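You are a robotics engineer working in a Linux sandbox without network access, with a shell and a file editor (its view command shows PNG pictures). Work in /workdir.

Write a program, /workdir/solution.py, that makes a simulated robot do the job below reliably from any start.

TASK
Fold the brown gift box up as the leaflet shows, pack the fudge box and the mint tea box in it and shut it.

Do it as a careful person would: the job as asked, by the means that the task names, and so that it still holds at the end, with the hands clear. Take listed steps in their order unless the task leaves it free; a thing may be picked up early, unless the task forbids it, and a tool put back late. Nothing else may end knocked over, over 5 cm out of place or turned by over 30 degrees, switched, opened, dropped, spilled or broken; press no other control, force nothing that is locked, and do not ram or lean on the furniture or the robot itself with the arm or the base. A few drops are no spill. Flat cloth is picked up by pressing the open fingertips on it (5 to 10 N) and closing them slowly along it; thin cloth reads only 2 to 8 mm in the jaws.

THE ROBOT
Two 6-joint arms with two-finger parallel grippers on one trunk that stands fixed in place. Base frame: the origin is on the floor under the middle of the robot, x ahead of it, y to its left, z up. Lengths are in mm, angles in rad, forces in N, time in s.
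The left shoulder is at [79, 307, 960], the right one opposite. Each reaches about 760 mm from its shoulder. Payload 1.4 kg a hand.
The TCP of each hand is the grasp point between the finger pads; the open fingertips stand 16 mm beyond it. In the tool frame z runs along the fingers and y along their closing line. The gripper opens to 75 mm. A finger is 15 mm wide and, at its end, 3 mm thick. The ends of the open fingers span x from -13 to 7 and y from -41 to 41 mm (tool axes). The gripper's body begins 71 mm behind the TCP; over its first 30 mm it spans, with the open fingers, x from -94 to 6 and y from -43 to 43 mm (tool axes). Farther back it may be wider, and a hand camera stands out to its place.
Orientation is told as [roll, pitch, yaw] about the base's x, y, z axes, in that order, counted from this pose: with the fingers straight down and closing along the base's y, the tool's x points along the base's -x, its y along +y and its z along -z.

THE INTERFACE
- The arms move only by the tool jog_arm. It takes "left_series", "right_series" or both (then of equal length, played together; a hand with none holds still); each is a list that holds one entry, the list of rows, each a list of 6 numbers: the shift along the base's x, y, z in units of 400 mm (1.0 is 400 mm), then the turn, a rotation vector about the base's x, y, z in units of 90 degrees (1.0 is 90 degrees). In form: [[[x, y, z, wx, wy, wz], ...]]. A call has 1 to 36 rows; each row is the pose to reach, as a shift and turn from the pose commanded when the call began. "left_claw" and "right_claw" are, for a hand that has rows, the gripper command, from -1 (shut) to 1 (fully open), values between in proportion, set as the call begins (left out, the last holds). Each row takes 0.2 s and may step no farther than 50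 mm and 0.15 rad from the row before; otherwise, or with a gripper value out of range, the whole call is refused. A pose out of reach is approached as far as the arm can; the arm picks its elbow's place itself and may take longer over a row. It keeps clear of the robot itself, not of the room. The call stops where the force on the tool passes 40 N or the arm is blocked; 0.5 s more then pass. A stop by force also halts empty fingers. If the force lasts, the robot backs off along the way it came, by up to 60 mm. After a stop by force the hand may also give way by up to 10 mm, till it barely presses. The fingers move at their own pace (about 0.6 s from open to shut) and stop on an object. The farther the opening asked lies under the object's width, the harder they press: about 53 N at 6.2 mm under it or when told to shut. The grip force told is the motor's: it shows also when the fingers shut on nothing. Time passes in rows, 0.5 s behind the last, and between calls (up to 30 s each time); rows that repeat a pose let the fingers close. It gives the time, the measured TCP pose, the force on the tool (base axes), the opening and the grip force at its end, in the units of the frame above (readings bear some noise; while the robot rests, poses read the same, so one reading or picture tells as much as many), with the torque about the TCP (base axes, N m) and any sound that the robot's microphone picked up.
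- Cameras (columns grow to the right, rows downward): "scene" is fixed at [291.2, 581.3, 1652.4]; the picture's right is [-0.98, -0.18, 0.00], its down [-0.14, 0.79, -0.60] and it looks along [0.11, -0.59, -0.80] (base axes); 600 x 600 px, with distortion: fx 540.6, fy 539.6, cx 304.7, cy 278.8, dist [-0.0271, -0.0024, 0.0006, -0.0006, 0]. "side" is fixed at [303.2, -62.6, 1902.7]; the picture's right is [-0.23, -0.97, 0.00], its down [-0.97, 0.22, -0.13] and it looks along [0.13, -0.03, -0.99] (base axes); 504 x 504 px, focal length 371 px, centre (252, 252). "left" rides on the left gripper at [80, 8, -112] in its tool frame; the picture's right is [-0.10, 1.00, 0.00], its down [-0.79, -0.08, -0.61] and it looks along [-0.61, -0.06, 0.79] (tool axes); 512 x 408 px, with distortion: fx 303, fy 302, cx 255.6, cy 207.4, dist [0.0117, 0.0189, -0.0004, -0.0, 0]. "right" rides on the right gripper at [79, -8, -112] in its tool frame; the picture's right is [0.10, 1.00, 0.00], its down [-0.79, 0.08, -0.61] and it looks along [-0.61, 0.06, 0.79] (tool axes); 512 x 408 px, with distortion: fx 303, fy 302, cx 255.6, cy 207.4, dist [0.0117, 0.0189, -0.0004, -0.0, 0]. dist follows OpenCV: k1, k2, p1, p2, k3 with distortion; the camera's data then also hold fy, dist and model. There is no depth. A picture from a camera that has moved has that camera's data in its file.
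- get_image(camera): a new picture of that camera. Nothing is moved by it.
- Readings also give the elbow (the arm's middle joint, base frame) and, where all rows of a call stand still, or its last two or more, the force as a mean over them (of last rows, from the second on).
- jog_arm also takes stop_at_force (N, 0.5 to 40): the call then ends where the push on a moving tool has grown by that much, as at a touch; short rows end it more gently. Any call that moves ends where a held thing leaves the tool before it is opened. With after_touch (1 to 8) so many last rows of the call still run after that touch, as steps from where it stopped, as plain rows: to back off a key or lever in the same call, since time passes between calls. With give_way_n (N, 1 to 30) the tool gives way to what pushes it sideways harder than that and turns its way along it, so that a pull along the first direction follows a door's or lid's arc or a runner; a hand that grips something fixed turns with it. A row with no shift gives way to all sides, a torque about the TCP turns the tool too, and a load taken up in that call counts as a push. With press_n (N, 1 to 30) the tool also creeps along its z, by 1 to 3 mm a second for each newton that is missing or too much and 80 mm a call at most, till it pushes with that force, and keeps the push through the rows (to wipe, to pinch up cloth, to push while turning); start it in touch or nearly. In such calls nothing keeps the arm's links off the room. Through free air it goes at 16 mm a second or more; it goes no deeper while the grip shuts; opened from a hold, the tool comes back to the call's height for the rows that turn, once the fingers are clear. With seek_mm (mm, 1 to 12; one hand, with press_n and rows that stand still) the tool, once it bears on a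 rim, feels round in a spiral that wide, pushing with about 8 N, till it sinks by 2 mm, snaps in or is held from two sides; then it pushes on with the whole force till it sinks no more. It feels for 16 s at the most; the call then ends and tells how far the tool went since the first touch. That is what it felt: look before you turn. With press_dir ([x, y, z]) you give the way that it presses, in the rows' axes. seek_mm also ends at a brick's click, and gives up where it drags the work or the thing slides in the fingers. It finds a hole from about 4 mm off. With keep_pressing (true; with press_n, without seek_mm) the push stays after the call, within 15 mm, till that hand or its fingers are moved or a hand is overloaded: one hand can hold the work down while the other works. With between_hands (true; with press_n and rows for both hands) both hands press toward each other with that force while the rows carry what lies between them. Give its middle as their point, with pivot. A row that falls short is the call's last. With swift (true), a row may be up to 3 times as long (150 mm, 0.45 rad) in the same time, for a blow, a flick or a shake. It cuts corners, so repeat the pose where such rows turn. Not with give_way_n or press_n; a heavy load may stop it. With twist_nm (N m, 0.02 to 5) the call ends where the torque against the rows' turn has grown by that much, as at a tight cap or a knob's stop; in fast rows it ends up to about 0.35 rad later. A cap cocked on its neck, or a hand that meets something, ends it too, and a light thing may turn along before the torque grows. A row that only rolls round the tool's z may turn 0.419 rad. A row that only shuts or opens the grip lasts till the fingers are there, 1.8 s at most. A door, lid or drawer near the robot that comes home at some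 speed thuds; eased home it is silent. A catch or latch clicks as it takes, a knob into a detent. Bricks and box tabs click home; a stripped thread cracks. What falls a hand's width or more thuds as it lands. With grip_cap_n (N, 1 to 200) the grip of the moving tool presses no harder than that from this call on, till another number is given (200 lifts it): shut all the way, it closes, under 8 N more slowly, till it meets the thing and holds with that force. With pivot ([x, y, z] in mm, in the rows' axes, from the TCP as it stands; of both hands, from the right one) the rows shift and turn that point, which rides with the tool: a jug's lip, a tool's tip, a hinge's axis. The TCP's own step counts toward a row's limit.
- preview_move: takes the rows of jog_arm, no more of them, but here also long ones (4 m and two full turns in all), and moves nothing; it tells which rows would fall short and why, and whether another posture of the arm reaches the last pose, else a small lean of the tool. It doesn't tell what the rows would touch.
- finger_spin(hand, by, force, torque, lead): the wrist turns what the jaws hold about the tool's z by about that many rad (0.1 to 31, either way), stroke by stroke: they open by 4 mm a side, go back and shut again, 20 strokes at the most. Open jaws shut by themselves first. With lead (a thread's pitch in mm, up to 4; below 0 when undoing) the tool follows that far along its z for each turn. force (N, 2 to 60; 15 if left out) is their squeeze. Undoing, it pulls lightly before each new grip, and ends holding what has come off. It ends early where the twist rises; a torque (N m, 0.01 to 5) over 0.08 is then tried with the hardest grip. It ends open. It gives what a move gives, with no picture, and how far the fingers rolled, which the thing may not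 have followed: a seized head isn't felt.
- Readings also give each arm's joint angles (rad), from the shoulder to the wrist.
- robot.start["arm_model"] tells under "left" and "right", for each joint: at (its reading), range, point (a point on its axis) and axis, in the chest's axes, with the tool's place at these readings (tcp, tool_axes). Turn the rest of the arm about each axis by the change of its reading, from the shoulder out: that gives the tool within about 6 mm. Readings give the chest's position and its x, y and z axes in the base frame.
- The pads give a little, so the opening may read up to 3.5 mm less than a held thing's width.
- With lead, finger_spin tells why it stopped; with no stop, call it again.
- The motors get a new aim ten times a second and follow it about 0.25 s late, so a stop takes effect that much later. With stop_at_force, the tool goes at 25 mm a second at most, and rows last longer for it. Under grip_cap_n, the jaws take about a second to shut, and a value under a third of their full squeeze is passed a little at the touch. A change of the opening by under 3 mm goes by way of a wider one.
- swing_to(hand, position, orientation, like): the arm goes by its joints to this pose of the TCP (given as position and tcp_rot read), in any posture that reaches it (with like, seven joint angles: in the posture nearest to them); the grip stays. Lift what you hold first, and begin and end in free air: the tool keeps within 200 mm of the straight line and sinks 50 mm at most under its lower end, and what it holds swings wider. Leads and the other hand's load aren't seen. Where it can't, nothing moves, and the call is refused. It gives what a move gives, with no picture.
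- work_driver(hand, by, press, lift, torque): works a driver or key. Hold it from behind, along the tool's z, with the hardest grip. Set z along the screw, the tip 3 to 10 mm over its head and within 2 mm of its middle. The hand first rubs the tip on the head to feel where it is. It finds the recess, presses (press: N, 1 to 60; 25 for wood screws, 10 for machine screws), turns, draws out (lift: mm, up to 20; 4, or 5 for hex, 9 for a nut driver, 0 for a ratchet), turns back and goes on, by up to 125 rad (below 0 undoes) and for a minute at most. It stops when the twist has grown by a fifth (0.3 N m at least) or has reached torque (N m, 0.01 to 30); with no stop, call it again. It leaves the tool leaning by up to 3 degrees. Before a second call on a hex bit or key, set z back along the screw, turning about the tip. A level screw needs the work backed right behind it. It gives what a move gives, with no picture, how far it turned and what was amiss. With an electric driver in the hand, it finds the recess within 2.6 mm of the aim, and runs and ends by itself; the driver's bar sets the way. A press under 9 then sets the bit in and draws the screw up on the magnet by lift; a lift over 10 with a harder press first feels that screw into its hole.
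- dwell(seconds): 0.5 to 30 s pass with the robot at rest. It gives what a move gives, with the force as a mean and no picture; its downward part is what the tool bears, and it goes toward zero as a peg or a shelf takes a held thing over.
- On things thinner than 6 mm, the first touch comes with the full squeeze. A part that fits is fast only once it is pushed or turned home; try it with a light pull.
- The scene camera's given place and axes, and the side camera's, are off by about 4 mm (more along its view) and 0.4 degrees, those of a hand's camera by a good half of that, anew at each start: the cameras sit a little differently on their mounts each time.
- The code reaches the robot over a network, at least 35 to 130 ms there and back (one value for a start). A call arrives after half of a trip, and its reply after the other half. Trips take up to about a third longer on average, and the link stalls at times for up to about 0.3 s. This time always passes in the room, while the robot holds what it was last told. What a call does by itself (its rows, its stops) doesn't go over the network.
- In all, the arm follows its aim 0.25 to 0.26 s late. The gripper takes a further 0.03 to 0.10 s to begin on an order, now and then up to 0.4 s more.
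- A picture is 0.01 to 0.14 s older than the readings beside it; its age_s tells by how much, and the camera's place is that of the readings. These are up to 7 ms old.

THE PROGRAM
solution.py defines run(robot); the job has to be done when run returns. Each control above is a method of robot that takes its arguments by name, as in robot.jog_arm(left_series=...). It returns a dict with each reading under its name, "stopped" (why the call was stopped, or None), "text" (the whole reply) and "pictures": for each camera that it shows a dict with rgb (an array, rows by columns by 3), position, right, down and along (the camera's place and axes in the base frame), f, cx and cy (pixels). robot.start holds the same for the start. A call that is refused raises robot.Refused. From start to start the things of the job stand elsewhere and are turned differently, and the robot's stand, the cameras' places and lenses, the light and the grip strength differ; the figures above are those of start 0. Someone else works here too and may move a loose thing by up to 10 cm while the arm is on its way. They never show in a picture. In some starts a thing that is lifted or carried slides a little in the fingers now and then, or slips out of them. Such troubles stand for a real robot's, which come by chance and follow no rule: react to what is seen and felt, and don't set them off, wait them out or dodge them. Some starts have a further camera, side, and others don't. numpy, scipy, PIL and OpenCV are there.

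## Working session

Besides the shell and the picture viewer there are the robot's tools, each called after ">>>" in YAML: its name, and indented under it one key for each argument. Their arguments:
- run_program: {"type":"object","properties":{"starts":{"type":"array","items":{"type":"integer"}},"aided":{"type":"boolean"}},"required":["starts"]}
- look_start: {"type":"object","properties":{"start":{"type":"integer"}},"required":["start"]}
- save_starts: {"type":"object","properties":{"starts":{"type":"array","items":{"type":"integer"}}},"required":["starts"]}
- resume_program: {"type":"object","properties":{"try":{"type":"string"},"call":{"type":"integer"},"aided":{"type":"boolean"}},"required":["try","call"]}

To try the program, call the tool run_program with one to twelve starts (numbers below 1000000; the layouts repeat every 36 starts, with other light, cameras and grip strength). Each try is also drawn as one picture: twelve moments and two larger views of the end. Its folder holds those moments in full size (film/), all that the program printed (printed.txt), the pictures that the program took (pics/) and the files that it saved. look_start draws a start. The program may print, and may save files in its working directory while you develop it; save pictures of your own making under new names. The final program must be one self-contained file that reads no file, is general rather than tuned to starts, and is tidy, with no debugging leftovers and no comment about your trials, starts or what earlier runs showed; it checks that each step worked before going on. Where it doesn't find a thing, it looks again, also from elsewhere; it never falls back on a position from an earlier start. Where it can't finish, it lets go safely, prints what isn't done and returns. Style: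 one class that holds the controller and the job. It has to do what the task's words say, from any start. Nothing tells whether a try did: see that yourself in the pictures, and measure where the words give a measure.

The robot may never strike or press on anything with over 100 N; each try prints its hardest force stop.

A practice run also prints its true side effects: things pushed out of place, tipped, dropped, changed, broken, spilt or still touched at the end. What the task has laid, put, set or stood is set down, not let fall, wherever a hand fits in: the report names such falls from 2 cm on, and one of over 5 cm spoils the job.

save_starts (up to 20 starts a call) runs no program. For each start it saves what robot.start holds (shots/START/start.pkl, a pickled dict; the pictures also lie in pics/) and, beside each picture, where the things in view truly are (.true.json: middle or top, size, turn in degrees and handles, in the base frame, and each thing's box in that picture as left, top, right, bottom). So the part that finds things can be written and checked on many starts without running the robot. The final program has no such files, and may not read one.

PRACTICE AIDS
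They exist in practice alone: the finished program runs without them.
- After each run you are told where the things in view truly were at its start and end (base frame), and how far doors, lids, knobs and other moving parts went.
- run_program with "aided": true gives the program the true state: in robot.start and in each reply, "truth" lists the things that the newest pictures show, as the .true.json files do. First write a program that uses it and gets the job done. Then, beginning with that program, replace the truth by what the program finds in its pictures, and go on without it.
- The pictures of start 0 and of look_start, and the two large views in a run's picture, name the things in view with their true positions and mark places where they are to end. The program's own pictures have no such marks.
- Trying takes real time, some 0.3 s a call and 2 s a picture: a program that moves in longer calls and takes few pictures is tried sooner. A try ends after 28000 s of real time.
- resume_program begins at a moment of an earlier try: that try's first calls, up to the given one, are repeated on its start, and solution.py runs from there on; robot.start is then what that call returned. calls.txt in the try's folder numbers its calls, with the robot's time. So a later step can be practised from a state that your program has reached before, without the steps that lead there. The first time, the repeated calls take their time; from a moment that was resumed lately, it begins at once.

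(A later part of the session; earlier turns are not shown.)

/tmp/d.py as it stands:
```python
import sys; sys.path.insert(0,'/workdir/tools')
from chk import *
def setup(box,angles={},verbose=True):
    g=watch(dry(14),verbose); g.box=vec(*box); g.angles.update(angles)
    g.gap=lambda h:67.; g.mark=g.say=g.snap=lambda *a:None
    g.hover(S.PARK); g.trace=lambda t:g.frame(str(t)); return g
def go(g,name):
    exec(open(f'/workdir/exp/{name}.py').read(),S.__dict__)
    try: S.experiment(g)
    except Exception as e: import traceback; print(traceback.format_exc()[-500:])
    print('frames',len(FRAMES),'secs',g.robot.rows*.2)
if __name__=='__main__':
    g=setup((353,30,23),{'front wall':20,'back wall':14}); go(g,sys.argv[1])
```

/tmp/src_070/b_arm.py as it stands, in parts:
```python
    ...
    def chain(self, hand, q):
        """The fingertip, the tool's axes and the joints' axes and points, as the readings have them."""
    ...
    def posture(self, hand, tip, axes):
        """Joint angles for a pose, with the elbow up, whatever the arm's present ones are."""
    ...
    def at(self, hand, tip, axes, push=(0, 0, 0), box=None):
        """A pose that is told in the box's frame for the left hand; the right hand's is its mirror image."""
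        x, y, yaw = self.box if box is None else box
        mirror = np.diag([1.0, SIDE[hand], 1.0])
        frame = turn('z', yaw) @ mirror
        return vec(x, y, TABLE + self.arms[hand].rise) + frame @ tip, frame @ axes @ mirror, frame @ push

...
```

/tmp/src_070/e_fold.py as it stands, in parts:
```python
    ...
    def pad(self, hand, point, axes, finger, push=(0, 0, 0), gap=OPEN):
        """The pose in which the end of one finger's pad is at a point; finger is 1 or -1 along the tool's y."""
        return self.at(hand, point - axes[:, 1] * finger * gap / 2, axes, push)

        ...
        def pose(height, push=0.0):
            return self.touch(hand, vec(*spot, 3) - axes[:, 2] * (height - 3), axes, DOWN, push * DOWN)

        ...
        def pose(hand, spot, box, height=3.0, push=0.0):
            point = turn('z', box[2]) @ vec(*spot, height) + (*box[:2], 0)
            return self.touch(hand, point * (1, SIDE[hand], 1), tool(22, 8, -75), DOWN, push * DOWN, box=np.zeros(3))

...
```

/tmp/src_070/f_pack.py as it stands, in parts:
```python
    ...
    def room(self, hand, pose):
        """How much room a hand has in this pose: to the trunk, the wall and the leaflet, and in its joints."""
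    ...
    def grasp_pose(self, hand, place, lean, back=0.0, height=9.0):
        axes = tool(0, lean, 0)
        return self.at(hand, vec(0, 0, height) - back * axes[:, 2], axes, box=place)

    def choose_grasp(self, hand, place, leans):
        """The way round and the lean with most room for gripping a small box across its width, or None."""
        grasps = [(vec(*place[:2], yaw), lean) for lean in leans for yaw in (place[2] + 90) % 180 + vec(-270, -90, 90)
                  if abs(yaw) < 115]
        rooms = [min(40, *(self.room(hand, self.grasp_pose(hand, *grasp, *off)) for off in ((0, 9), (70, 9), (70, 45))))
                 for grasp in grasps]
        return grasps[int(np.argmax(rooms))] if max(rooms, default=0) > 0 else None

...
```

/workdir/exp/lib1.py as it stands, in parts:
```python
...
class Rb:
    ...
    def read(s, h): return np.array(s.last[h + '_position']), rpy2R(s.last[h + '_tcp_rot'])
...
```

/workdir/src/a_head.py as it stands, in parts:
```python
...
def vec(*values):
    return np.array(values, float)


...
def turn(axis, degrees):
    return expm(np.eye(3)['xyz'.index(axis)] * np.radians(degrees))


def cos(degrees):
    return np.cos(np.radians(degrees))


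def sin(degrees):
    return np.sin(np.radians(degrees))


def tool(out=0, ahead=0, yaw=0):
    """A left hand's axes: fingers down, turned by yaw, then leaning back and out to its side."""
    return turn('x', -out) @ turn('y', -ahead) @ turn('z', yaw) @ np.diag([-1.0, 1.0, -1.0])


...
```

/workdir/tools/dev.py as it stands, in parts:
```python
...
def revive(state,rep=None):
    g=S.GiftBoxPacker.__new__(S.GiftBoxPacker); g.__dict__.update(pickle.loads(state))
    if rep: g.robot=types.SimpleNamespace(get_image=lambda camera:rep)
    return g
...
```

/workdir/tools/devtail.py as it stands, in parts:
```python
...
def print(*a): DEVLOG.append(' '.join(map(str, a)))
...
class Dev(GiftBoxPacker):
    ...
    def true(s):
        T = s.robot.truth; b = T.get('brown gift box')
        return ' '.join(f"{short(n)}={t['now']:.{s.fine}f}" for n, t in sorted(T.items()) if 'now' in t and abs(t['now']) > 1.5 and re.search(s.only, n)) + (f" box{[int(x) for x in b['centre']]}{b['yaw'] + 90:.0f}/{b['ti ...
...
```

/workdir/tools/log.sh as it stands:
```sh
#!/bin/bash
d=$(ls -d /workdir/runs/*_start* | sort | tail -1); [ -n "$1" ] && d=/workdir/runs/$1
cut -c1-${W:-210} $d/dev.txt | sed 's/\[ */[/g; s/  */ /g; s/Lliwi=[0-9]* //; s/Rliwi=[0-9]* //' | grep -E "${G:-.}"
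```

>>> resume_program:
  try: "047_start14"
  call: 421
  aided: true

```text
start 14: the program ran to its end; ended at 791 s after 50 calls; force stops 0; side effects: none; picture: runs/075_start14/film.png
truly, at the start (base frame, mm): brown gift box middle [305.0, -44.0, 741.0], turned -75.0 degrees; fudge box middle [209.0, 333.0, 750.0], turned -4.0 degrees; brown gift box inside top [309.0, -43.0, 743.0], turned -75.0 degrees; mint tea box middle [247.0, -374.0, 750.0], turned 145.0 degrees; brown gift box left outer wall middle [268.0, 87.0, 741.0], turned to 0.0 degrees (shut 90.0, open 0.0); brown gift box left back ear middle [362.0, 105.0, 741.0], turned to 0.0 degrees (shut 90.0, open 0.0); brown gift box left wall top middle [259.0, 122.0, 741.0], turned to 0.0 degrees (shut 90.0, open 0.0); brown gift box left inner wall middle [249.0, 156.0, 741.0], turned to 0.0 degrees (shut 90.0, open 0.0); brown gift box back wall middle [398.0, -18.0, 741.0], turned to -0.0 degrees (shut 90.0, open 0.0); brown gift box left front ear middle [179.0, 55.0, 741.0], turned to -0.0 degrees (shut 90.0, open 0.0); brown gift box left lid wing middle [459.0, 119.0, 741.0], turned to 0.0 degrees (shut 90.0, open 0.0); brown gift box right front ear middle [247.0, -193.0, 741.0], turned to -0.0 degrees (shut 90.0, open 0.0); brown gift box right outer wall middle [341.0, -175.0, 741.0], turned to 0.0 degrees (shut 90.0, open 0.0); brown gift box right wall top middle [351.0, -210.0, 741.0], turned to 0.0 degrees (shut 90.0, open 0.0); brown gift box front wall middle [212.0, -70.0, 741.0], turned to 0.0 degrees (shut 90.0, open 0.0); brown gift box lid middle [489.0, 7.0, 741.0], turned to -0.0 degrees (shut 90.0, open 0.0)
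truly, at the end (base frame, mm): brown gift box middle [400.0, -1.0, 741.0], turned -90.0 degrees; box leaflet middle [629.0, -363.0, 873.0], turned -96.0 degrees; brown gift box left wall top middle [400.0, 99.0, 807.0], turned to 81.1 degrees (shut 90.0, open 0.0); brown gift box right wall top middle [400.0, -101.0, 807.0], turned to 78.7 degrees (shut 90.0, open 0.0); brown gift box left outer wall middle [400.0, 102.0, 774.0], turned to 89.6 degrees (shut 90.0, open 0.0); brown gift box right outer wall middle [399.0, -105.0, 774.0], turned to 89.7 degrees (shut 90.0, open 0.0); brown gift box left front ear middle [362.0, 99.0, 775.0], turned to 89.6 degrees (shut 90.0, open 0.0); brown gift box right front ear middle [362.0, -101.0, 775.0], turned to 89.6 degrees (shut 90.0, open 0.0); brown gift box left inner wall middle [400.0, 95.0, 776.0], turned to 98.2 degrees (shut 90.0, open 0.0); brown gift box right inner wall middle [400.0, -98.0, 776.0], turned to 100.5 degrees (shut 90.0, open 0.0); brown gift box right lid wing middle [400.0, -93.0, 780.0], turned to 90.0 degrees (shut 90.0, open 0.0); brown gift box lid middle [400.0, -1.0, 804.0], turned to 90.9 degrees (shut 90.0, open 0.0); brown gift box tuck flap middle [338.0, -1.0, 773.0], turned to 88.6 degrees (shut 90.0, open 0.0); brown gift box front wall middle [333.0, -1.0, 774.0], turned to 85.3 degrees (shut 90.0, open 0.0); brown gift box back wall middle [463.0, -2.0, 774.0], turned to 91.2 degrees (shut 90.0, open 0.0)
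truly, parts that move: brown gift box left outer wall turns from 90 (shut) to 0 (open) degrees: 0 at the start, 0 to 89.6 on the way, 89.6 at the end; brown gift box left back ear turns from 90 (shut) to 0 (open) degrees: 0 at the start, 0 to 0 on the way, 0 at the end; brown gift box left wall top turns from 90 (shut) to 0 (open) degrees: 0 at the start, 0 to 81.6 on the way, 81.1 at the end; brown gift box left inner wall turns from 90 (shut) to 0 (open) degrees: 0 at the start, 0 to 98.2 on the way, 98.2 at the end; brown gift box back wall turns from 90 (shut) to 0 (open) degrees: -0 at the start, -0 to 91.2 on the way, 91.2 at the end; brown gift box left front ear turns from 90 (shut) to 0 (open) degrees: -0 at the start, -0 to 89.6 on the way, 89.6 at the end; brown gift box left lid wing turns from 90 (shut) to 0 (open) degrees: 0 at the start, 0 to 89.1 on the way, 89.1 at the end; brown gift box right front ear turns from 90 (shut) to 0 (open) degrees: -0 at the start, -0 to 89.6 on the way, 89.6 at the end
DONE
```

```bash
cd /workdir && tools/log.sh | head -32
```

```text
== 16 call 424 t=711 bawa=88 box[396, -4, 741]-1/0
 tuck the flap in and shut the lid f[404, 40, 753]-1/0 m[407, -43, 753]178/0
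#429 EST 0.51 [399.3 1. -1.6] d[1.3 0.1 -0.3] | bawa=88 box[396, -4, 741]-1/0
#433 lid held R[70 34 231] e[-3 -1 -4] a1 F[-4 0 2] g2.1 | bawa=88 box[395, -3, 741]-2/0
#434 flap bent 74 R[4 34 203] e[0 -1 2] a1 F[0 0 5] g2.0 | bawa=88 li=12 tufl=65 box[393, -4, 741]0/0
#436 flap b R[4 33 182] e[4 2 12] a3 F[-2 1 7] g36.2 | bawa=88 li=10 tufl=75 box[393, -4, 741]0/0
#437 flap 4.5 R[7 33 170] e[5 2 8] a3 F[-3 1 6] g36.0 | bawa=88 li=9 tufl=100 box[393, -4, 741]0/0
#438 flap 5.0 R[6 33 170] e[4 2 8] a2 F[-1 0 4] g36.0 | bawa=88 li=9 tufl=102 box[393, -4, 741]0/0
#439 flap 5.5 R[5 33 168] e[4 2 6] a2 F[-1 0 5] g36.0 | bawa=88 li=10 tufl=104 box[393, -4, 741]0/0
#440 flap 6.0 R[5 34 163] e[3 3 1] a1 F[-1 0 5] g36.0 | bawa=88 li=11 tufl=113 box[393, -4, 741]0/0
#441 upright R[22 34 167] e[2 3 -1] a1 F[-2 1 3] g35.7 | bawa=88 li=2 tufl=115 box[393, -4, 741]0/0
#443 astride L[47 15 175] e[-1 -3 1] a1 F[-5 1 0] g74.9 R[22 34 166] e[2 3 -1] a1 F[-2 -1 3] g36.0 | bawa=88 li=2 tufl=115 box[394, -4, 741]0/0
#444 handed L[47 16 174] e[-2 -2 0] a1 F[-3 0 0] g42.8 R[21 35 160] e[1 4 -8] a2 F[-1 0 4] g35.6 | bawa=88 tufl=122 box[394, -4, 741]-1/0
#445 handed L[45 17 174] e[-4 -1 0] a1 F[-4 0 2] g43.0 R[19 32 164] e[-1 1 -4] a1 F[0 0 0] g35.8 | bawa=88 tufl=122 box[394, -4, 741]0/0
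#448 box held L[45 17 174] e[-4 -1 0] a1 F[-5 0 2] g43.0 R[-42 76 62] e[1 0 2] a0 F[-1 0 8] g0.1 | bawa=88 tufl=121 box[394, -4, 741]0/0
#449 12 (1.7) L[17 17 161] e[-10 -1 -5] a3 F[4 0 3] g43.0 R[-43 76 62] e[0 0 1] a0 F[-1 2 8] g0.1 | bawa=91 li=12 tufl=125 box[393, -4, 741]0/0
#450 22 (1.7) L[4 17 155] e[-6 -1 -2] a2 F[3 -1 5] g43.0 R[-43 76 62] e[0 0 1] a0 F[0 1 8] g0.1 | bawa=91 li=20 tufl=125 box[393, -4, 741]0/0
#451 32 (1.3) L[-4 17 146] e[0 -1 2] a1 F[2 1 6] g43.0 R[-42 76 62] e[1 0 1] a0 F[-1 0 7] g0.1 | bawa=91 li=26 tufl=127 box[393, -4, 741]0/0
#454 44 (2.1) L[-21 16 129] e[-2 -1 0] a1 F[1 -1 5] g42.8 R[-55 134 117] e[2 1 3] a1 F[0 -1 -2] g0.1 | bawa=91 li=40 tufl=127 box[394, -4, 741]0/0
#455 54 (3.0) L[-31 17 112] e[-3 -1 0] a1 F[0 -1 2] g42.8 R[-55 134 117] e[2 1 3] a1 F[0 -1 -2] g0.1 | bawa=91 li=52 tufl=127 box[394, -4, 741]0/0
#456 62 (2.6) L[-40 17 92] e[-6 0 -7] a2 F[0 -2 3] g43.0 R[-55 134 117] e[2 0 3] a1 F[1 -1 -2] g0.1 | bawa=91 li=67 tufl=122 box[394, -4, 741]0/0
#457 71 (0.0) L[-40 16 82] e[-2 -2 -1] a1 F[-2 1 7] g42.4 R[-55 134 117] e[3 0 3] a1 F[-1 0 -2] g0.1 | bawa=91 li=72 tufl=122 box[399, -5, 741]1/0
#459 taken L[-39 16 83] e[-1 -1 0] a1 F[-1 1 5] g42.3 R[-31 54 98] e[-2 4 -1] a2 F[0 2 5] g0.1 | bawa=91 li=75 tufl=124 box[399, -5, 741]1/0
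#461 let go L[-80 63 124] e[2 -3 4] a1 F[1 -2 -1] g75.1 R[-31 50 97] e[-2 -1 -1] a1 F[-1 -1 3] g0.1 | bawa=91 li=75 tufl=98 box[400, -1, 741]0/0
#462 shut L[-82 65 121] e[-1 -1 1] a0 F[1 -2 -2] g75.1 R[-35 55 70] e[-1 4 -1] a1 F[-1 2 13] g0.1 | bawa=91 li=91 tufl=89 box[400, -1, 741]0/0
#471 EST 0.50 [402.3 3.2 -0.9] d[3. 2.2 0.7] | bawa=91 li=91 tufl=89 box[400, -1, 741]0/0
#471 SHOWS lid 0.93 true 90.9
== end call 471 t=790 bawa=91 li=91 tufl=89 box[400, -1, 741]0/0
```

```bash
cd /workdir && for r in 071_start6 071_start8 071_start2 071_start7 071_start4; do tail -1 runs/$r/dev.txt | cut -c1-260; done; W=230 tools/log.sh 071_start23 | sed -n '/^== 2/,$p' | head -60
```

```text
== end call 554 t=872 bawa=91 frwa=88 Lbaea=90 Lfrea=90 Linwa=98 Lliwi=89 Louwa=90 Lwato=81 li=91 Rbaea=90 Rfrea=90 Rinwa=101 Rliwi=89 Rouwa=90 Rwato=79 tufl=89 box[394, -6, 741]-5/0
== end call 618 t=986 bawa=91 frwa=87 Lbaea=90 Lfrea=90 Linwa=100 Lliwi=89 Louwa=90 Lwato=79 li=91 Rbaea=90 Rfrea=90 Rinwa=101 Rliwi=89 Rouwa=90 Rwato=78 tufl=89 box[388, -6, 741]0/0
== end call 574 t=926 bawa=91 frwa=89 Lbaea=90 Lfrea=90 Linwa=101 Lliwi=89 Louwa=90 Lwato=78 li=91 Rbaea=90 Rfrea=90 Rinwa=100 Rliwi=89 Rouwa=90 Rwato=79 tufl=89 box[390, 2, 741]-5/0
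== end call 587 t=940 bawa=91 frwa=88 Lbaea=90 Lfrea=90 Linwa=100 Lliwi=89 Louwa=90 Lwato=80 li=91 Rbaea=90 Rfrea=90 Rinwa=100 Rliwi=89 Rouwa=90 Rwato=79 tufl=89 box[393, 4, 741]-4/0
== end call 605 t=930 bawa=91 frwa=89 Lbaea=90 Lfrea=90 Linwa=100 Lliwi=89 Louwa=90 Lwato=79 li=91 Rbaea=90 Rfrea=90 Rinwa=100 Rliwi=89 Rouwa=90 Rwato=80 tufl=89 box[391, -2, 741]2/0
== 2 call 99 t=142 box[372, 36, 742]20/0
 fold up the front wall f[500, 417, 750]0/0 m[552, -319, 750]64/0
#104 EST 0.97 [371.5 39.3 20.3] d[0.2 0.4 -0.1] | box[372, 36, 742]20/0
#110 EST 0.86 [371.4 39. 20.3] d[-0.1 -0.3 0. ] | box[372, 36, 742]20/0
#112 pinched L[-100 -64 8] e[-3 1 6] a1 F[-2 1 24] g65.3 R[-112 328 189] e[-1 1 -1] a0 F[0 -1 1] g0.0 | box[371, 36, 742]20/0
#113 rocked L[-90 -61 32] e[-9 4 5] a2 F[-5 2 26] g61.2 R[-112 328 190] e[0 1 0] a0 F[-1 -2 0] g0.0 | frwa=49 box[371, 36, 741]20/0
#119 EST 0.93 [370.9 37.7 20.4] d[-0.5 -1.2 0.1] | frwa=19 box[371, 36, 742]20/0
#121 pinched L[93 123 2] e[0 2 0] a1 F[0 1 21] g69.3 R[-111 328 190] e[0 2 0] a0 F[0 -1 0] g0.0 | frwa=19 box[372, 37, 742]20/0
#122 rocked L[74 120 19] e[-5 -1 -10] a2 F[1 0 22] g37.7 R[-111 328 190] e[0 2 0] a0 F[-1 0 -1] g0.0 | bawa=6 frwa=19 li=-2 box[371, 36, 742]19/0
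#128 EST 0.57 [370.2 37.4 19.7] d[-0.7 -0.4 -0.6] | bawa=6 frwa=19 li=-2 box[371, 36, 742]19/0
#130 pinched L[97 123 1] e[4 2 0] a1 F[1 -1 20] g63.1 R[-107 330 190] e[0 3 0] a0 F[1 0 0] g0.0 | bawa=7 frwa=19 li=-2 box[373, 37, 742]19/0
#131 rocked L[84 122 26] e[6 1 0] a1 F[5 1 23] g57.6 R[-107 330 190] e[0 3 0] a0 F[0 -1 -1] g0.0 | bawa=53 frwa=19 Lbaea=12 li=-2 box[368, 36, 743]18/1
#139 EST 0.63 [367.7 38.7 18.4] d[-2.5 1.3 -1.3] frwa=19 | bawa=13 frwa=19 Lbaea=2 li=-2 box[368, 36, 741]18/0
 #141 NOTE ['stopped in row 3 (left hand): the force on the tool passed its limit at 40 N (the readings are from after the stop); the commanded pose is now the measured one']
#142 20.0 R[-130 60 4] e[0 4 -2] a1 F[-4 2 4] g0.0 | bawa=14 frwa=17 Lbaea=2 box[369, 37, 741]18/0
#143 55.0 R[-109 61 36] e[-3 1 -2] a1 F[-5 -1 -2] g0.0 | bawa=14 frwa=49 Lbaea=2 box[370, 37, 741]18/0
#144 90 R[-60 59 49] e[9 4 4] a2 F[-6 1 1] g0.0 | bawa=14 frwa=97 Lbaea=2 box[370, 37, 741]18/0
#145 146 R[-28 57 32] e[1 8 3] a2 F[-9 2 14] g0.0 | bawa=14 frwa=143 Lbaea=2 Lfrea=-15 Rfrea=-15 box[370, 37, 741]18/0
#155 EST 0.90 [371.6 40.5 18.9] d[3.9 1.8 0.5] | bawa=15 frwa=85 Lbaea=2 Lfrea=-10 Rfrea=-10 box[372, 37, 757]19/14
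#155 SHOWS front wall 0.91 true 85.0
== 3 call 155 t=226 bawa=15 frwa=85 Lbaea=2 Lfrea=-10 Rfrea=-10 box[372, 37, 757]19/14
 fold up the back wall f[500, 417, 750]0/0 m[552, -319, 750]64/0
#160 EST 0.89 [371.8 40.5 19. ] d[0.1 -0. 0.1] | bawa=15 frwa=85 Lbaea=2 Lfrea=-10 Rfrea=-10 box[372, 37, 757]19/14
#160 FAIL swing<fold_back_wall<stand_back_wall L[121 326 189] e[0 2 -1] a1 F[-2 1 -1] g0.0 R[-107 330 188] e[-2 1 -2] a0 F[-1 1 -1] g0.0 | bawa=15 frwa=85 Lbaea=2 Lfrea=-10 Rfrea=-10 box[372, 37, 757]19/14
Trouble in the step "fold up the back wall": the left arm cannot reach [430. 241. 819.].
#166 EST 0.89 [371.3 40.5 18.9] d[-0.5 0. -0.1] | bawa=15 frwa=85 Lbaea=2 Lfrea=-10 Rfrea=-10 box[372, 37, 757]19/14
#166 FAIL swing<fold_back_wall<stand_back_wall L[119 324 188] e[-1 0 -2] a0 F[0 0 -1] g75.0 R[-105 330 190] e[-1 0 0] a0 F[0 1 0] g74.5 | bawa=15 frwa=85 Lbaea=2 Lfrea=-10 Rfrea=-10 box[372, 37, 757]19/14
Trouble in the step "fold up the back wall": the left arm cannot reach [430. 241. 819.].
#172 EST 0.89 [371.3 40.5 18.9] d[0. -0. -0.] | bawa=15 frwa=85 Lbaea=2 Lfrea=-10 Rfrea=-10 box[372, 37, 757]19/14
#172 FAIL swing<fold_back_wall<stand_back_wall L[119 323 188] e[-1 0 -2] a0 F[0 0 -1] g75.0 R[-105 329 190] e[-1 0 0] a0 F[-1 0 0] g74.5 | bawa=15 frwa=85 Lbaea=2 Lfrea=-10 Rfrea=-10 box[372, 37, 757]19/14
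Trouble in the step "fold up the back wall": the left arm cannot reach [430. 241. 819.].
```

```bash
cd /workdir && W=230 tools/log.sh 071_start7 | sed -n '/^== 2/,/^== 3/p' | head -50; cat > /tmp/r1.py <<'EOF'
import pickle,sys,numpy as np
np.set_printoptions(suppress=True,precision=1,linewidth=200)
L=pickle.load(open(f'/workdir/runs/{sys.argv[1]}/log.pkl','rb'))['log']
for n,name,kw,rep,st in L:
    if int(sys.argv[2])<=n<=int(sys.argv[3]) and name!='get_image':
        print(n,name,len(kw.get('left_series',[[]])[0]),'t',rep['time_s'],*[f"{h[0]} p{np.array(rep[h+'_position'])} F{np.array(rep[h+'_ft_force'])} M{np.round(rep[h+'_moment'],2).tolist()}" for h in ('left','right')],rep['stopped'] or '')
EOF
python3 /tmp/r1.py 071_start23 132 146
```

```text
== 2 call 89 t=116 box[366, 47, 742]23/0
 fold up the front wall f[458, 422, 750]180/0 m[460, -419, 750]-1/0
#94 EST 0.96 [364.6 44.5 23. ] d[0.2 -0.1 0.1] | box[366, 47, 742]23/0
#100 EST 0.84 [365. 44.7 22.9] d[0.4 0.2 -0.1] | box[366, 47, 742]23/0
#102 pinched L[-99 -64 9] e[-1 1 7] a0 F[-1 1 26] g66.5 R[-122 323 187] e[-1 -1 -3] a1 F[-1 1 -1] g0.0 | box[365, 46, 742]23/0
 #103 NOTE ['stopped in row 13 (left hand): the force on the tool passed its limit at 40 N (the readings are from after the stop); the commanded pose is now the measured one']
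#103 rocked L[-99 -66 33] e[0 0 0] a0 F[-1 -1 4] g59.4 | frwa=34 box[365, 47, 741]23/0
#111 EST 0.82 [365.6 43.4 23.2] d[0.7 -1.4 0.3] | frwa=11 box[366, 47, 742]23/0
#113 pinched L[92 122 4] e[-2 1 3] a1 F[0 0 23] g69.5 R[-122 320 188] e[0 0 0] a0 F[1 0 0] g0.0 | frwa=11 box[368, 48, 742]23/0
#114 rocked L[76 123 21] e[-3 2 -8] a1 F[3 1 22] g37.7 R[-122 320 188] e[0 0 0] a0 F[0 0 1] g0.0 | bawa=8 frwa=11 li=-2 box[366, 47, 742]22/0
#120 EST 0.53 [365.3 42.7 22.8] d[-0.4 -0.6 -0.4] | bawa=8 frwa=11 li=-2 box[366, 47, 742]22/0
#122 pinched L[96 123 5] e[3 2 4] a1 F[0 1 23] g66.3 R[-120 321 188] e[0 0 0] a0 F[0 -1 0] g0.0 | bawa=8 frwa=11 li=-2 box[368, 48, 742]22/0
#123 rocked L[84 125 28] e[6 4 1] a1 F[4 1 24] g57.7 R[-120 321 188] e[0 0 0] a0 F[0 0 0] g0.0 | bawa=56 frwa=11 Lbaea=9 box[364, 47, 742]21/0
#131 EST 0.72 [361.3 46.9 21.3] d[-4. 4.1 -1.5] frwa=12 | bawa=14 frwa=11 li=-2 box[364, 47, 741]21/0
#133 20.0 R[-130 57 7] e[0 1 1] a0 F[-6 1 0] g0.0 | bawa=14 frwa=10 box[365, 47, 741]21/0
#134 55.0 R[-117 62 31] e[-12 2 -6] a2 F[-5 1 -4] g0.0 | bawa=15 frwa=33 box[368, 47, 742]23/0
#135 90 R[-114 66 29] e[-45 10 -15] a10 F[-12 3 5] g0.0 | bawa=15 frwa=31 box[370, 46, 741]24/0
#135 FAIL fold_front_wall<stand_front_wall L[41 30 9] e[2 5 2] a1 F[4 3 22] g0.0 R[-114 66 29] e[-45 10 -15] a10 F[-12 3 5] g0.0 | bawa=15 frwa=31 box[370, 46, 741]24/0
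Trouble in the step "fold up the front wall": the front wall does not give way.
#149 EST 0.92 [380.1 44.6 27.8] d[18.8 -2.3 6.5] | bawa=17 frwa=14 box[381, 47, 742]28/0
#152 drag L[-4 191 5] e[1 2 0] a1 F[2 -2 5] g0.1 R[-26 182 6] e[6 2 1] a2 F[5 2 5] g0.2 | bawa=17 frwa=14 box[370, 44, 741]25/0
#153 drag L[-3 191 5] e[3 3 0] a1 F[0 1 10] g0.1 R[-32 182 6] e[7 3 1] a1 F[5 1 6] g0.2 | bawa=17 frwa=14 box[367, 42, 742]24/0
#159 EST 0.93 [364.8 39.9 24.2] d[4.8 -0.1 1.2] | bawa=17 frwa=14 box[367, 42, 742]24/0
#165 EST 0.86 [365.2 38.7 24. ] d[0.4 -1.2 -0.2] | bawa=17 frwa=14 box[367, 42, 742]24/0
#167 pinched L[-98 -64 11] e[-1 1 9] a0 F[-1 3 26] g63.3 R[-128 322 192] e[-1 2 2] a1 F[0 0 -1] g0.2 | bawa=17 frwa=14 box[365, 41, 742]24/0
#168 rocked L[-87 -63 35] e[-6 2 9] a2 F[-4 3 27] g59.0 R[-127 322 193] e[-1 2 3] a1 F[1 0 0] g0.2 | bawa=17 frwa=65 box[365, 41, 741]24/0
#176 EST 0.81 [363.6 38.6 23.7] d[-1.6 -0.1 -0.3] frwa=31 | bawa=17 frwa=31 box[365, 40, 741]24/0
#178 30.951466702174194 R[-122 59 21] e[2 0 4] a1 F[-5 1 2] g0.2 | bawa=17 frwa=33 box[365, 40, 741]24/0
#179 55.0 R[-104 59 40] e[1 -1 2] a1 F[-4 0 0] g0.2 | bawa=17 frwa=56 box[365, 40, 741]24/0
#180 90 R[-60 59 50] e[8 3 5] a2 F[-5 2 0] g0.2 | bawa=17 frwa=98 box[365, 40, 741]24/0
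#181 146 R[-28 56 33] e[1 6 3] a2 F[-9 2 11] g0.2 | bawa=17 frwa=142 Lfrea=-15 Rfrea=-15 box[365, 40, 741]24/0
#189 EST 0.81 [367.7 38.9 24.4] d[4.1 0.4 0.7] | bawa=18 frwa=85 Lfrea=-10 Rfrea=-10 box[369, 42, 761]24/17
#189 SHOWS front wall 0.99 true 84.9
== 3 call 189 t=269 bawa=18 frwa=85 Lfrea=-10 Rfrea=-10 box[369, 42, 761]24/17
132 jog_arm 10 t 192.4 l p[412.  176.6 831. ] F[ 0.7 -0.4 -2.4] M[-0.01, -0.07, 0.02] r p[ 377.4 -312.5  944.2] F[-0.7 -0.1  0.3] M[0.02, -0.01, -0.06] 
133 jog_arm 10 t 195.1 l p[377.9 141.5 831.9] F[-0.2 -0.6  1.7] M[0.07, 0.04, 0.05] r p[251.2 -76.7 845. ] F[0.2 0.5 0.8] M[-0.04, -0.05, 0.03] 
134 jog_arm 4 t 196.5 l p[386.2  90.7 764.3] F[-2.5  2.   0.3] M[-0.01, 0.04, -0.06] r p[254.1 -72.7 845.9] F[ 0.2 -0.5  0.7] M[-0.03, -0.01, 0.0] 
135 jog_arm 7 t 198.5 l p[389.7  88.2 757.8] F[ 0.9  0.1 16. ] M[-0.01, -0.03, 0.01] r p[253.9 -72.7 845.7] F[ 1.1 -0.7  0.7] M[-0.07, 0.0, 0.0] 
140 jog_arm 4 t 201.2 l p[389.5  88.3 757.4] F[-0.2 -0.4 19.2] M[-0.08, -0.02, 0.02] r p[242.9 -77.1 758.9] F[-0.2 -4.  13.2] M[-0.07, 0.07, 0.02] 
141 jog_arm 3 t 202.6 l p[391.2  85.6 760.7] F[0.6 0.  0.4] M[-0.01, -0.01, -0.03] r p[265.9 -65.8 762.6] F[ 0.9 -0.5  0.3] M[0.01, 0.03, -0.02] stopped in row 3 (left hand): the force on the tool passed its limit at 40 N (the readings are from after the stop); the commanded pose is now the measured one
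142 jog_arm 3 t 203.8 l p[384.4  89.1 753.9] F[-0.8  2.9 26.4] M[-0.05, -0.05, 0.03] r p[266.4 -66.1 759.4] F[-3.3 -2.7  3.5] M[-0.07, 0.02, -0.08] 
143 jog_arm 9 t 206.2 l p[385.5  88.8 755.7] F[ 1.5  1.7 20.8] M[-0.04, -0.06, 0.02] r p[287.4 -61.2 790.5] F[-5.2 -1.1 -2.3] M[0.03, 0.03, 0.03] 
144 jog_arm 7 t 208.2 l p[385.3  88.7 755.6] F[ 2.5  2.9 23.5] M[-0.02, -0.15, 0.0] r p[329.9 -44.8 803.4] F[-5.  -2.4  0.8] M[-0.07, 0.14, 0.03] 
145 jog_arm 7 t 210.2 l p[385.4  88.6 755.6] F[ 1.9  0.9 23.1] M[0.01, -0.13, -0.01] r p[355.2 -35.3 784.4] F[-7.5 -5.1 13.6] M[-0.02, 0.06, -0.04] 
146 dwell 0 t 216.8 l p[385.4  88.6 755.6] F[ 2.8  1.  23.2] M[-0.04, -0.09, 0.01] r p[356.5 -34.8 783. ] F[-6.6 -3.2 10.7] M[-0.05, 0.03, -0.02] 
```

```bash
cd /workdir && grep -h "EST.*frwa=[0-9]* |" runs/0[5-7]*/dev.txt | sed -E 's/.*(frwa=[0-9]+) \|.*(frwa=[0-9]+).*/\1 \2/' | sort | uniq -c | sort -k2 | awk '{printf "%s:%s/%s ",$1,$2,$3}' | sed 's/frwa=//g'; echo; cat > /tmp/l5.py <<'EOF'
import sys; sys.path.insert(0,'/tmp')
from d import *
g=dry(23); g.leaflet=vec(900,0,0); g.table=(0,0,-2000,0)
def marg(h,pose):
    q=g.posture(h,*pose[:2])
    if q is None: return ' -- '
    L=g.arms[h].limits; m=np.degrees(np.minimum(q-L[:,0],L[:,1]-q)); return f'{m.argmin()+1}:{m.min():2.0f}'
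def under(back, height, out=62, slant=26, pitch=4):
    axes = turn('z', -slant) @ turn('y', pitch) @ tool(out)
    return g.pad('left', vec(104 + back * sin(26), 140 + back * cos(26), height), axes, 1, gap=44)
def gripping(angle, out=0.0, slant=26):
    fold = turn('y', -angle)
    ear = fold @ turn('x', np.interp(angle, (35, 70, 115, 160), (8, 0, 0, -22)))
    axes = ear @ turn('z', -slant) @ tool(90)
    return g.at('left', vec(64, 100, 1.5) + ear @ vec(42, 40 + out, 0), axes)
for p in S.FIRST_PLACES:
  for d in ((0,0,0),(12,0,-5),(12,-20,-5),(12,20,-5),(-12,-20,-5),(-12,20,5)):
    g.box=p+d
    print(g.box,[marg('left',under(*a)) for a in ((45,60),(45,45),(42,2.5),(0,8))],[marg('left',under(45,60,o,s,pp)) for o,s,pp in((62,20,4),(70,26,4),(55,26,4),(62,26,-6))],[marg('left',gripping(a)) for a in (35,45,65)])
EOF
python3 /tmp/l5.py
```

```text
1:12/11 2:17/16 1:18/18 1:18/19 1:19/17 3:19/18 5:19/19 1:19/20 3:20/19 1:20/21 1:20/24 1:21/18 3:21/19 4:21/20 1:21/21 2:22/19 2:22/20 1:22/22 1:23/23 1:24/27 1:26/24 1:30/31 1:31/31 
[360.  40.  23.] ['4:13', '4:15', '4:20', '5:29'] ['4:23', ' -- ', '4:20', '4:22'] ['5:20', '5:20', '5:22']
[372.  40.  18.] [' -- ', ' -- ', '4: 6', '4:18'] ['4:10', ' -- ', '4: 8', '4:10'] ['5:21', '5:21', '5:22']
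[372.  20.  18.] ['4: 4', '4: 6', '4:11', '4:23'] ['4:16', ' -- ', '4:12', '4:15'] ['5:20', '5:20', '5:22']
[372.  60.  18.] [' -- ', ' -- ', ' -- ', '4:13'] ['4: 5', ' -- ', '4: 4', '4: 5'] ['5:22', '5:22', '5:22']
[348.  20.  18.] ['4: 9', '4:11', '4:17', '4:28'] ['4:20', ' -- ', '4:17', '4:19'] ['5:20', '5:20', '5:22']
[348.  60.  28.] ['4:18', '4:20', '4:27', '5:29'] ['4:28', '4: 8', '4:25', '4:27'] ['5:20', '5:20', '5:22']
[355.  60.  30.] ['4:21', '4:23', '4:30', '5:28'] ['5:29', '4:11', '4:28', '5:29'] ['5:19', '5:20', '5:22']
[367.  60.  25.] ['4:11', '4:13', '4:18', '4:29'] ['4:20', ' -- ', '4:18', '4:20'] ['5:20', '5:20', '5:22']
[367.  40.  25.] ['4:16', '4:18', '4:24', '5:28'] ['4:26', '4: 5', '4:23', '4:25'] ['5:19', '5:20', '5:22']
[367.  80.  25.] ['4: 6', '4: 8', '4:13', '4:24'] ['4:15', ' -- ', '4:14', '4:14'] ['5:21', '5:21', '5:22']
[343.  40.  25.] ['4:19', '4:21', '4:27', '5:28'] ['4:28', '4: 8', '4:26', '4:28'] ['5:19', '5:20', '5:22']
[343.  80.  35.] ['4:25', '4:27', '5:32', '5:28'] ['5:30', '4:14', '4:31', '5:30'] ['5:20', '5:20', '5:22']
[355.  95.  33.] ['4:17', '4:19', '4:25', '5:30'] ['4:25', '4: 6', '4:24', '4:25'] ['5:20', '5:21', '5:22']
[367.  95.  28.] ['4: 8', '4:10', '4:15', '4:25'] ['4:16', ' -- ', '4:15', '4:16'] ['5:21', '5:21', '5:22']
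[367.  75.  28.] ['4:13', '4:14', '4:20', '5:29'] ['4:22', ' -- ', '4:20', '4:21'] ['5:20', '5:21', '5:22']
[367. 115.  28.] ['4: 3', '4: 5', '4:10', '4:20'] ['4:11', ' -- ', '4:11', '4:10'] ['5:23', '5:23', '5:23']
[343.  75.  28.] ['4:15', '4:17', '4:23', '5:30'] ['4:24', '4: 4', '4:22', '4:23'] ['5:21', '5:21', '5:22']
[343. 115.  38.] ['4:20', '4:22', '4:29', '5:30'] ['4:27', '4:10', '4:27', '4:26'] ['5:21', '5:21', '5:22']
```

```bash
cd /workdir && W=200 tools/log.sh 071_start5 | head -40; python3 - <<'EOF'
import json,glob,re
for s in range(36):
    f=glob.glob(f'/workdir/shots/{s}/pics/*side.true.json') or glob.glob(f'/workdir/shots/{s}/pics/*scene.true.json')
    T={}
    for p in glob.glob(f'/workdir/shots/{s}/pics/*.true.json'):
        d=json.load(open(p)); d=d if isinstance(d,list) else d.get('things',d)
        for t in d: T[t['name']]=t
    print(s,*[f"{n[0]}{[round(x) for x in T[n]['centre'][:2]]}{T[n]['yaw']:.0f}" for n in ('brown gift box','fudge box','mint tea box','box leaflet') if n in T],end=' | ' if s%2==0 else '\n')
EOF
```

```text
== 0 call 0 t=0 box[458, -34, 741]-27/0
 find the gift box f[693, 220, 750]-70/0 m[481, -359, 750]-134/0
#35 good [10, 10] L[-221 131 190] e[0 0 0] a1 F[3 0 1] g75.3 R[-35 225 190] e[1 1 0] a1 F[2 -1 0] g75.0 | box[458, -34, 741]-27/0
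== 1 call 40 t=42 box[458, -34, 741]-27/0
 lay the blank in reach f[693, 220, 750]-70/0 m[481, -359, 750]-134/0
#45 EST 0.93 [456.1 -42.6 -27.4] d[-0.9 1.6 0.1] | box[458, -34, 741]-27/0
#52 EST 0.84 [455.4 -42.8 -27.4] d[-0.7 -0.2 0. ] | box[458, -34, 741]-27/0
#59 EST 0.88 [455.6 -42.8 -27.5] d[0.3 -0. -0.1] | box[458, -34, 741]-27/0
#62 item [647.5 253.5 -71.5] 0.96 L[-5 377 53] e[-3 -3 -5] a1 F[2 3 0] g74.7 R[92 340 189] e[0 -1 -1] a0 F[0 0 0] g75.0 | box[458, -34, 741]-27/0
#62 FAIL pick<store<make_room L[-5 377 53] e[-3 -3 -5] a1 F[2 3 0] g74.7 R[92 340 189] e[0 -1 -1] a0 F[0 0 0] g75.0 | box[458, -34, 741]-27/0
Trouble in the step "lay the blank in reach": the left arm cannot reach [639. 280. 777.].
#72 EST 0.97 [456.4 -43.1 -27.5] d[0.7 -0.3 -0. ] | box[458, -34, 741]-27/0
#75 item [648.4 252.4 -71.6] 0.96 L[-1 379 62] e[1 -1 4] a0 F[1 0 1] g74.7 R[90 341 189] e[-1 0 -1] a0 F[2 0 1] g75.0 | box[458, -34, 741]-27/0
#75 FAIL pick<store<make_room L[-1 379 62] e[1 -1 4] a0 F[1 0 1] g74.7 R[90 341 189] e[-1 0 -1] a0 F[2 0 1] g75.0 | box[458, -34, 741]-27/0
Trouble in the step "lay the blank in reach": the left arm cannot reach [639. 279. 777.].
#85 EST 0.97 [456.3 -43. -27.5] d[-0.1 0.1 -0.1] | box[458, -34, 741]-27/0
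#88 item [648.5 252.5 -72.5] 0.97 L[-3 379 58] e[-1 -1 -1] a0 F[2 1 1] g74.7 R[93 341 191] e[1 0 0] a0 F[-2 -1 -1] g75.0 | box[458, -34, 741]-27/0
#88 FAIL pick<store<make_room L[-3 379 58] e[-1 -1 -1] a0 F[2 1 1] g74.7 R[93 341 191] e[1 0 0] a0 F[-2 -1 -1] g75.0 | box[458, -34, 741]-27/0
Trouble in the step "lay the blank in reach": the left arm cannot reach [637. 285. 784.].
0 b[412, -100]-86 f[576, 158]102 m[464, -472]11 | 1 b[330, -16]-78 f[536, 290]-54 m[236, -504]99 b[639, -415]-95
2 b[289, 25]-86 f[356, 313]157 m[397, -330]-53 | 3 b[298, 146]-105 f[479, 410]-79 m[450, -286]29 b[673, -223]-90
4 b[419, 49]-80 f[559, 324]131 m[538, -272]-41 | 5 b[458, -34]-117 f[693, 220]-70 m[481, -359]-134
6 b[432, 9]-91 f[459, 365]72 m[497, -298]76 | 7 b[376, 72]-70 f[448, 362]154 m[463, -243]102
8 b[397, 16]-81 f[410, 416]5 m[451, -321]7 | 9 b[396, -5]-76 f[533, 368]-9 m[417, -338]159
10 b[263, 18]-106 f[330, 394]41 m[400, -264]-23 | 11 b[383, 59]-99 f[417, 340]-6 m[465, -266]-53
12 b[292, -34]-85 f[377, 242]133 m[356, -399]-122 | 13 b[350, 22]-85 f[472, 282]-110 m[417, -381]118
14 b[305, -44]-75 f[209, 333]-4 m[247, -374]145 | 15 b[342, 152]-98 f[334, 500]-122 m[452, -168]114
16 b[409, 46]-66 f[410, 310]143 m[272, -233]-98 | 17 b[312, -80]-92 f[323, 254]126 m[261, -462]-34
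18 b[426, -138]-61 f[584, 173]-66 m[397, -504]-136 | 19 b[413, -69]-86 f[620, 135]171 m[481, -456]-113
20 b[262, -31]-73 f[450, 238]145 m[267, -459]113 | 21 b[328, 11]-106 f[410, 326]150 m[344, -316]-92
22 b[447, 117]-78 f[509, 391]-144 m[273, -235]61 | 23 b[462, 1]-90 f[680, 230]-62 m[552, -319]64
24 b[344, 164]-85 f[515, 403]-86 m[340, -227]142 | 25 b[457, -91]-42 f[382, 287]175 m[501, -371]71
26 b[439, 61]-69 f[523, 422]145 m[523, -371]75 | 27 b[375, -49]-113 f[286, 289]-111 m[395, -459]-77
28 b[356, 68]-175 f[451, 451]36 m[250, -340]-45 | 29 b[352, -81]-57 f[542, 251]-148 m[304, -405]85
30 b[356, -26]-47 f[542, 283]-53 m[316, -291]172 | 31 b[380, -23]-36 f[362, 352]-160 m[338, -282]-31
32 b[387, 121]-95 f[636, 338]-104 m[296, -254]6 | 33 b[278, 63]-80 f[557, 383]-105 m[454, -134]-167 b[708, -265]-90
34 b[394, -129]-58 f[284, 217]22 m[414, -465]-43 | 35 b[441, 34]-57 f[534, 337]-149 m[523, -332]-122
```

```bash
cd /workdir && sed -n 1,80p tools/dev.py | cut -c1-220
```

```text
"""offline helpers: load the class from src, fake robots"""
import sys,glob,pickle,types,numpy as np,cv2
sys.path.insert(0,'/workdir/tools')
from common import truth,boxpose,start
np.set_printoptions(suppress=True,precision=1,linewidth=200)
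def source(): return ''.join(open(f).read() for f in sorted(glob.glob('/workdir/src/[a-y]_*.py')))
S=types.ModuleType('sol'); exec(compile(source(),'sol','exec'),S.__dict__)
class Still:
    def __init__(s,st): s.start=st
    def get_image(s,camera): return {'pictures':{camera:s.start['pictures'][camera]}}
def sheet(ims,cols,w=None,path='/workdir/v/a.png'):
    w=w or ims[0].shape[1]; h=int(w*ims[0].shape[0]/ims[0].shape[1])
    ims=[cv2.resize(i if i.ndim==3 else cv2.cvtColor(i,cv2.COLOR_GRAY2BGR),(w,h),interpolation=cv2.INTER_AREA) for i in ims]
    while len(ims)%cols: ims.append(ims[0]*0)
    cv2.imwrite(path,np.vstack([np.hstack(ims[i:i+cols]) for i in range(0,len(ims),cols)]))
def cardim(v,rgb):
    im=rgb[...,::-1].astype(float)*.6; im[...,2]+=np.clip(v.card,0,1)*90; im[...,0]+=np.clip(-v.card,0,1)*90; im[~v.clear]+=(0,60,0)
    return im.clip(0,255).astype(np.uint8)
class Dry:
    """a robot that goes exactly where the program aims"""
    def __init__(s,st): s.start=st; s.job=None; s.rows=0
    def jog_arm(s,**kw):
        g=s.job; r=dict(g.reading); r['stopped']=None; r['text']=''; s.rows+=len(kw['left_series'][0])+2.5
        for h in S.HANDS:
            q=np.zeros(7); q[S.JOINTS]=g.arms[h].aim+g.arms[h].lag; r[h+'_joint angles']=q
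            if h+'_claw' in kw: r[h+'_finger_gap']=(kw[h+'_claw']+1)*37.5
        return r
    def dwell(s,seconds): s.rows+=seconds*5; return s.job.reading
def dry(s=0):
    r=Dry(start(s)); g=S.GiftBoxPacker(r); r.job=g; return g
def rundir(p): return sorted(glob.glob(f'/workdir/runs/{p}*'))[0]
def loadlog(p):
    d=rundir(p); L=pickle.load(open(d+'/log.pkl','rb'))
    fs=sorted((f for f in glob.glob(d+'/pics/*.png') if '/000_' not in f),key=lambda f:int(f.split('/')[-1].split('_')[0]))
    ent=[e for e in L['log'] if e[1]=='get_image']; fs=fs[len(fs)-len(ent):]
    for e,f in zip(ent,fs):
        assert e[2]['camera'] in f.split('/')[-1]; e[3]['file']=f
    return L
def withrgb(e):
    rep=dict(e[3]); n=e[2]['camera']; rep['pictures']={n:dict(rep['pictures'][n],rgb=cv2.imread(rep['file'])[...,::-1].copy())}; return rep
class Replay:
    def __init__(s,p):
        s.L=loadlog(p); s.i=0; s.start=start(int(rundir(p).split('start')[-1].split('_')[0])); s.rgb={}
    def __getattr__(s,name):
        def call(**kw):
            e=s.L['log'][s.i]; s.i+=1; assert e[1]==name,(e[1],name)
            if name!='get_image': return e[3]
            rep=withrgb(e); s.rgb[kw['camera']]=rep['pictures'][kw['camera']]['rgb']; return rep
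        return call
def revive(state,rep=None):
    g=S.GiftBoxPacker.__new__(S.GiftBoxPacker); g.__dict__.update(pickle.loads(state))
    if rep: g.robot=types.SimpleNamespace(get_image=lambda camera:rep)
    return g
def viewof(e):
    rep=withrgb(e); g=revive(e[4],rep); v=g.look(e[2]['camera']); v.rgb=rep['pictures'][v.name]['rgb']; v.n=e[0]; return g,v
def overlay(g,v,polys,im=None,col=(255,255,0)):
    im=v.rgb[...,::-1].copy() if im is None else im
    for P in polys:
        q,d=g.project(v,P)
        if d.min()>10: cv2.polylines(im,[np.round(q*8).astype(np.int32)],True,col,1,cv2.LINE_AA,3)
    return im
```

```bash
cd /workdir && cat > /tmp/l6.py <<'EOF'
import sys; sys.path.insert(0,'/tmp')
from d import *
L=pickle.load(open('/workdir/runs/071_start5/log.pkl','rb'))
g=revive(L['end']); print(g.items, g.leaflet, g.table)
h='left'
def marg(h,pose):
    q=g.posture(h,*pose[:2])
    if q is None: return ' -- '
    L=g.arms[h].limits; m=np.degrees(np.minimum(q-L[:,0],L[:,1]-q)); return f'{m.argmin()+1}:{m.min():2.0f} q{np.degrees(q).round()} room {g.room(h,pose):.0f}'
for place in (vec(648,253,-71.5),vec(649,260,-70)):
  gr=g.choose_grasp(h,place,(30,15,0,45,-15)); print(gr)
  for b in (70,40,30,0): print(b,marg(h,g.grasp_pose(h,*gr,b)))
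for e in L['log']:
    if 59<=e[0]<=62 and e[1]!='get_image': print(e[0],np.degrees(e[3]['left_joint angles']).round())
EOF
python3 /tmp/l6.py
```

```text
{'fudge box': array([648.5, 252.5, -72.5])} [ 741.8 -275.    -0.5] (np.float64(280.0), np.float64(975.0), np.float64(-660.0), np.float64(540.0))
NoneTraceback (most recent call last):
  File "/tmp/l6.py", line 12, in <module>
    for b in (70,40,30,0): print(b,marg(h,g.grasp_pose(h,*gr,b)))
                                          ~~~~~~~~~~~~^^^^^^^^^
TypeError: Value after * must be an iterable, not NoneType
```

```bash
cd /workdir && cat >> /tmp/l6.py <<'EOF'
EOF
python3 - <<'EOF'
s=open('/tmp/l6.py').read()
s=s[:s.index('for place in')]+'''
for place in (vec(648,253,-71.5),vec(649,260,-60),vec(693,220,-70),vec(610,280,-72)):
  for lean in (30,15,0,-15):
    print(place,lean,*[marg(h,g.grasp_pose(h,place,lean,b)) for b in (70,0)],sep=' | ')
'''+s[s.index('for e in L'):]
open('/tmp/l6.py','w').write(s)
EOF
python3 /tmp/l6.py
```

```text
{'fudge box': array([648.5, 252.5, -72.5])} [ 741.8 -275.    -0.5] (np.float64(280.0), np.float64(975.0), np.float64(-660.0), np.float64(540.0))
[648.  253.  -71.5] | 30 |  --  |  -- 
[648.  253.  -71.5] | 15 |  --  |  -- 
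[648.  253.  -71.5] | 0 |  --  |  -- 
[648.  253.  -71.5] | -15 |  --  |  -- 
[649. 260. -60.] | 30 | 3:12 q[ -5.  79.  14.  73.  62. -63.] room -16 |  -- 
[649. 260. -60.] | 15 |  --  |  -- 
[649. 260. -60.] | 0 |  --  |  -- 
[649. 260. -60.] | -15 |  --  |  -- 
[693. 220. -70.] | 30 |  --  |  -- 
[693. 220. -70.] | 15 |  --  |  -- 
[693. 220. -70.] | 0 |  --  |  -- 
[693. 220. -70.] | -15 |  --  |  -- 
[610. 280. -72.] | 30 | 4:17 q[ -8.  68.  34.  71.  60. -80.] room 4 | 4:28 q[ -5.  73.  38.  60.  60. -76.] room 8
[610. 280. -72.] | 15 |  --  |  -- 
[610. 280. -72.] | 0 |  --  |  -- 
[610. 280. -72.] | -15 |  --  |  -- 
60 [-10.  69.   0.  33.  65.  46. -72.]
61 [-10.  69.   0.  41.  56.  46. -72.]
```

```bash
cd /workdir && cat > /tmp/l7.py <<'EOF'
import sys; sys.path.insert(0,'/tmp')
from d import *
g=dry(5)
for q3 in (2,8,12,16,20,25,30,35,40,45,50,60):
    q=vec(0,.6,np.radians(q3),0,1.57,0); p=g.chain('left',q)[3]; print(q3,round(np.linalg.norm(p[3]-p[1]),1),end='; ')
EOF
python3 /tmp/l7.py
```

```text
2 513.5; 8 515.6; 12 516.2; 16 516.1; 20 515.5; 25 513.8; 30 511.1; 35 507.4; 40 502.8; 45 497.2; 50 490.7; 60 474.8; 
```

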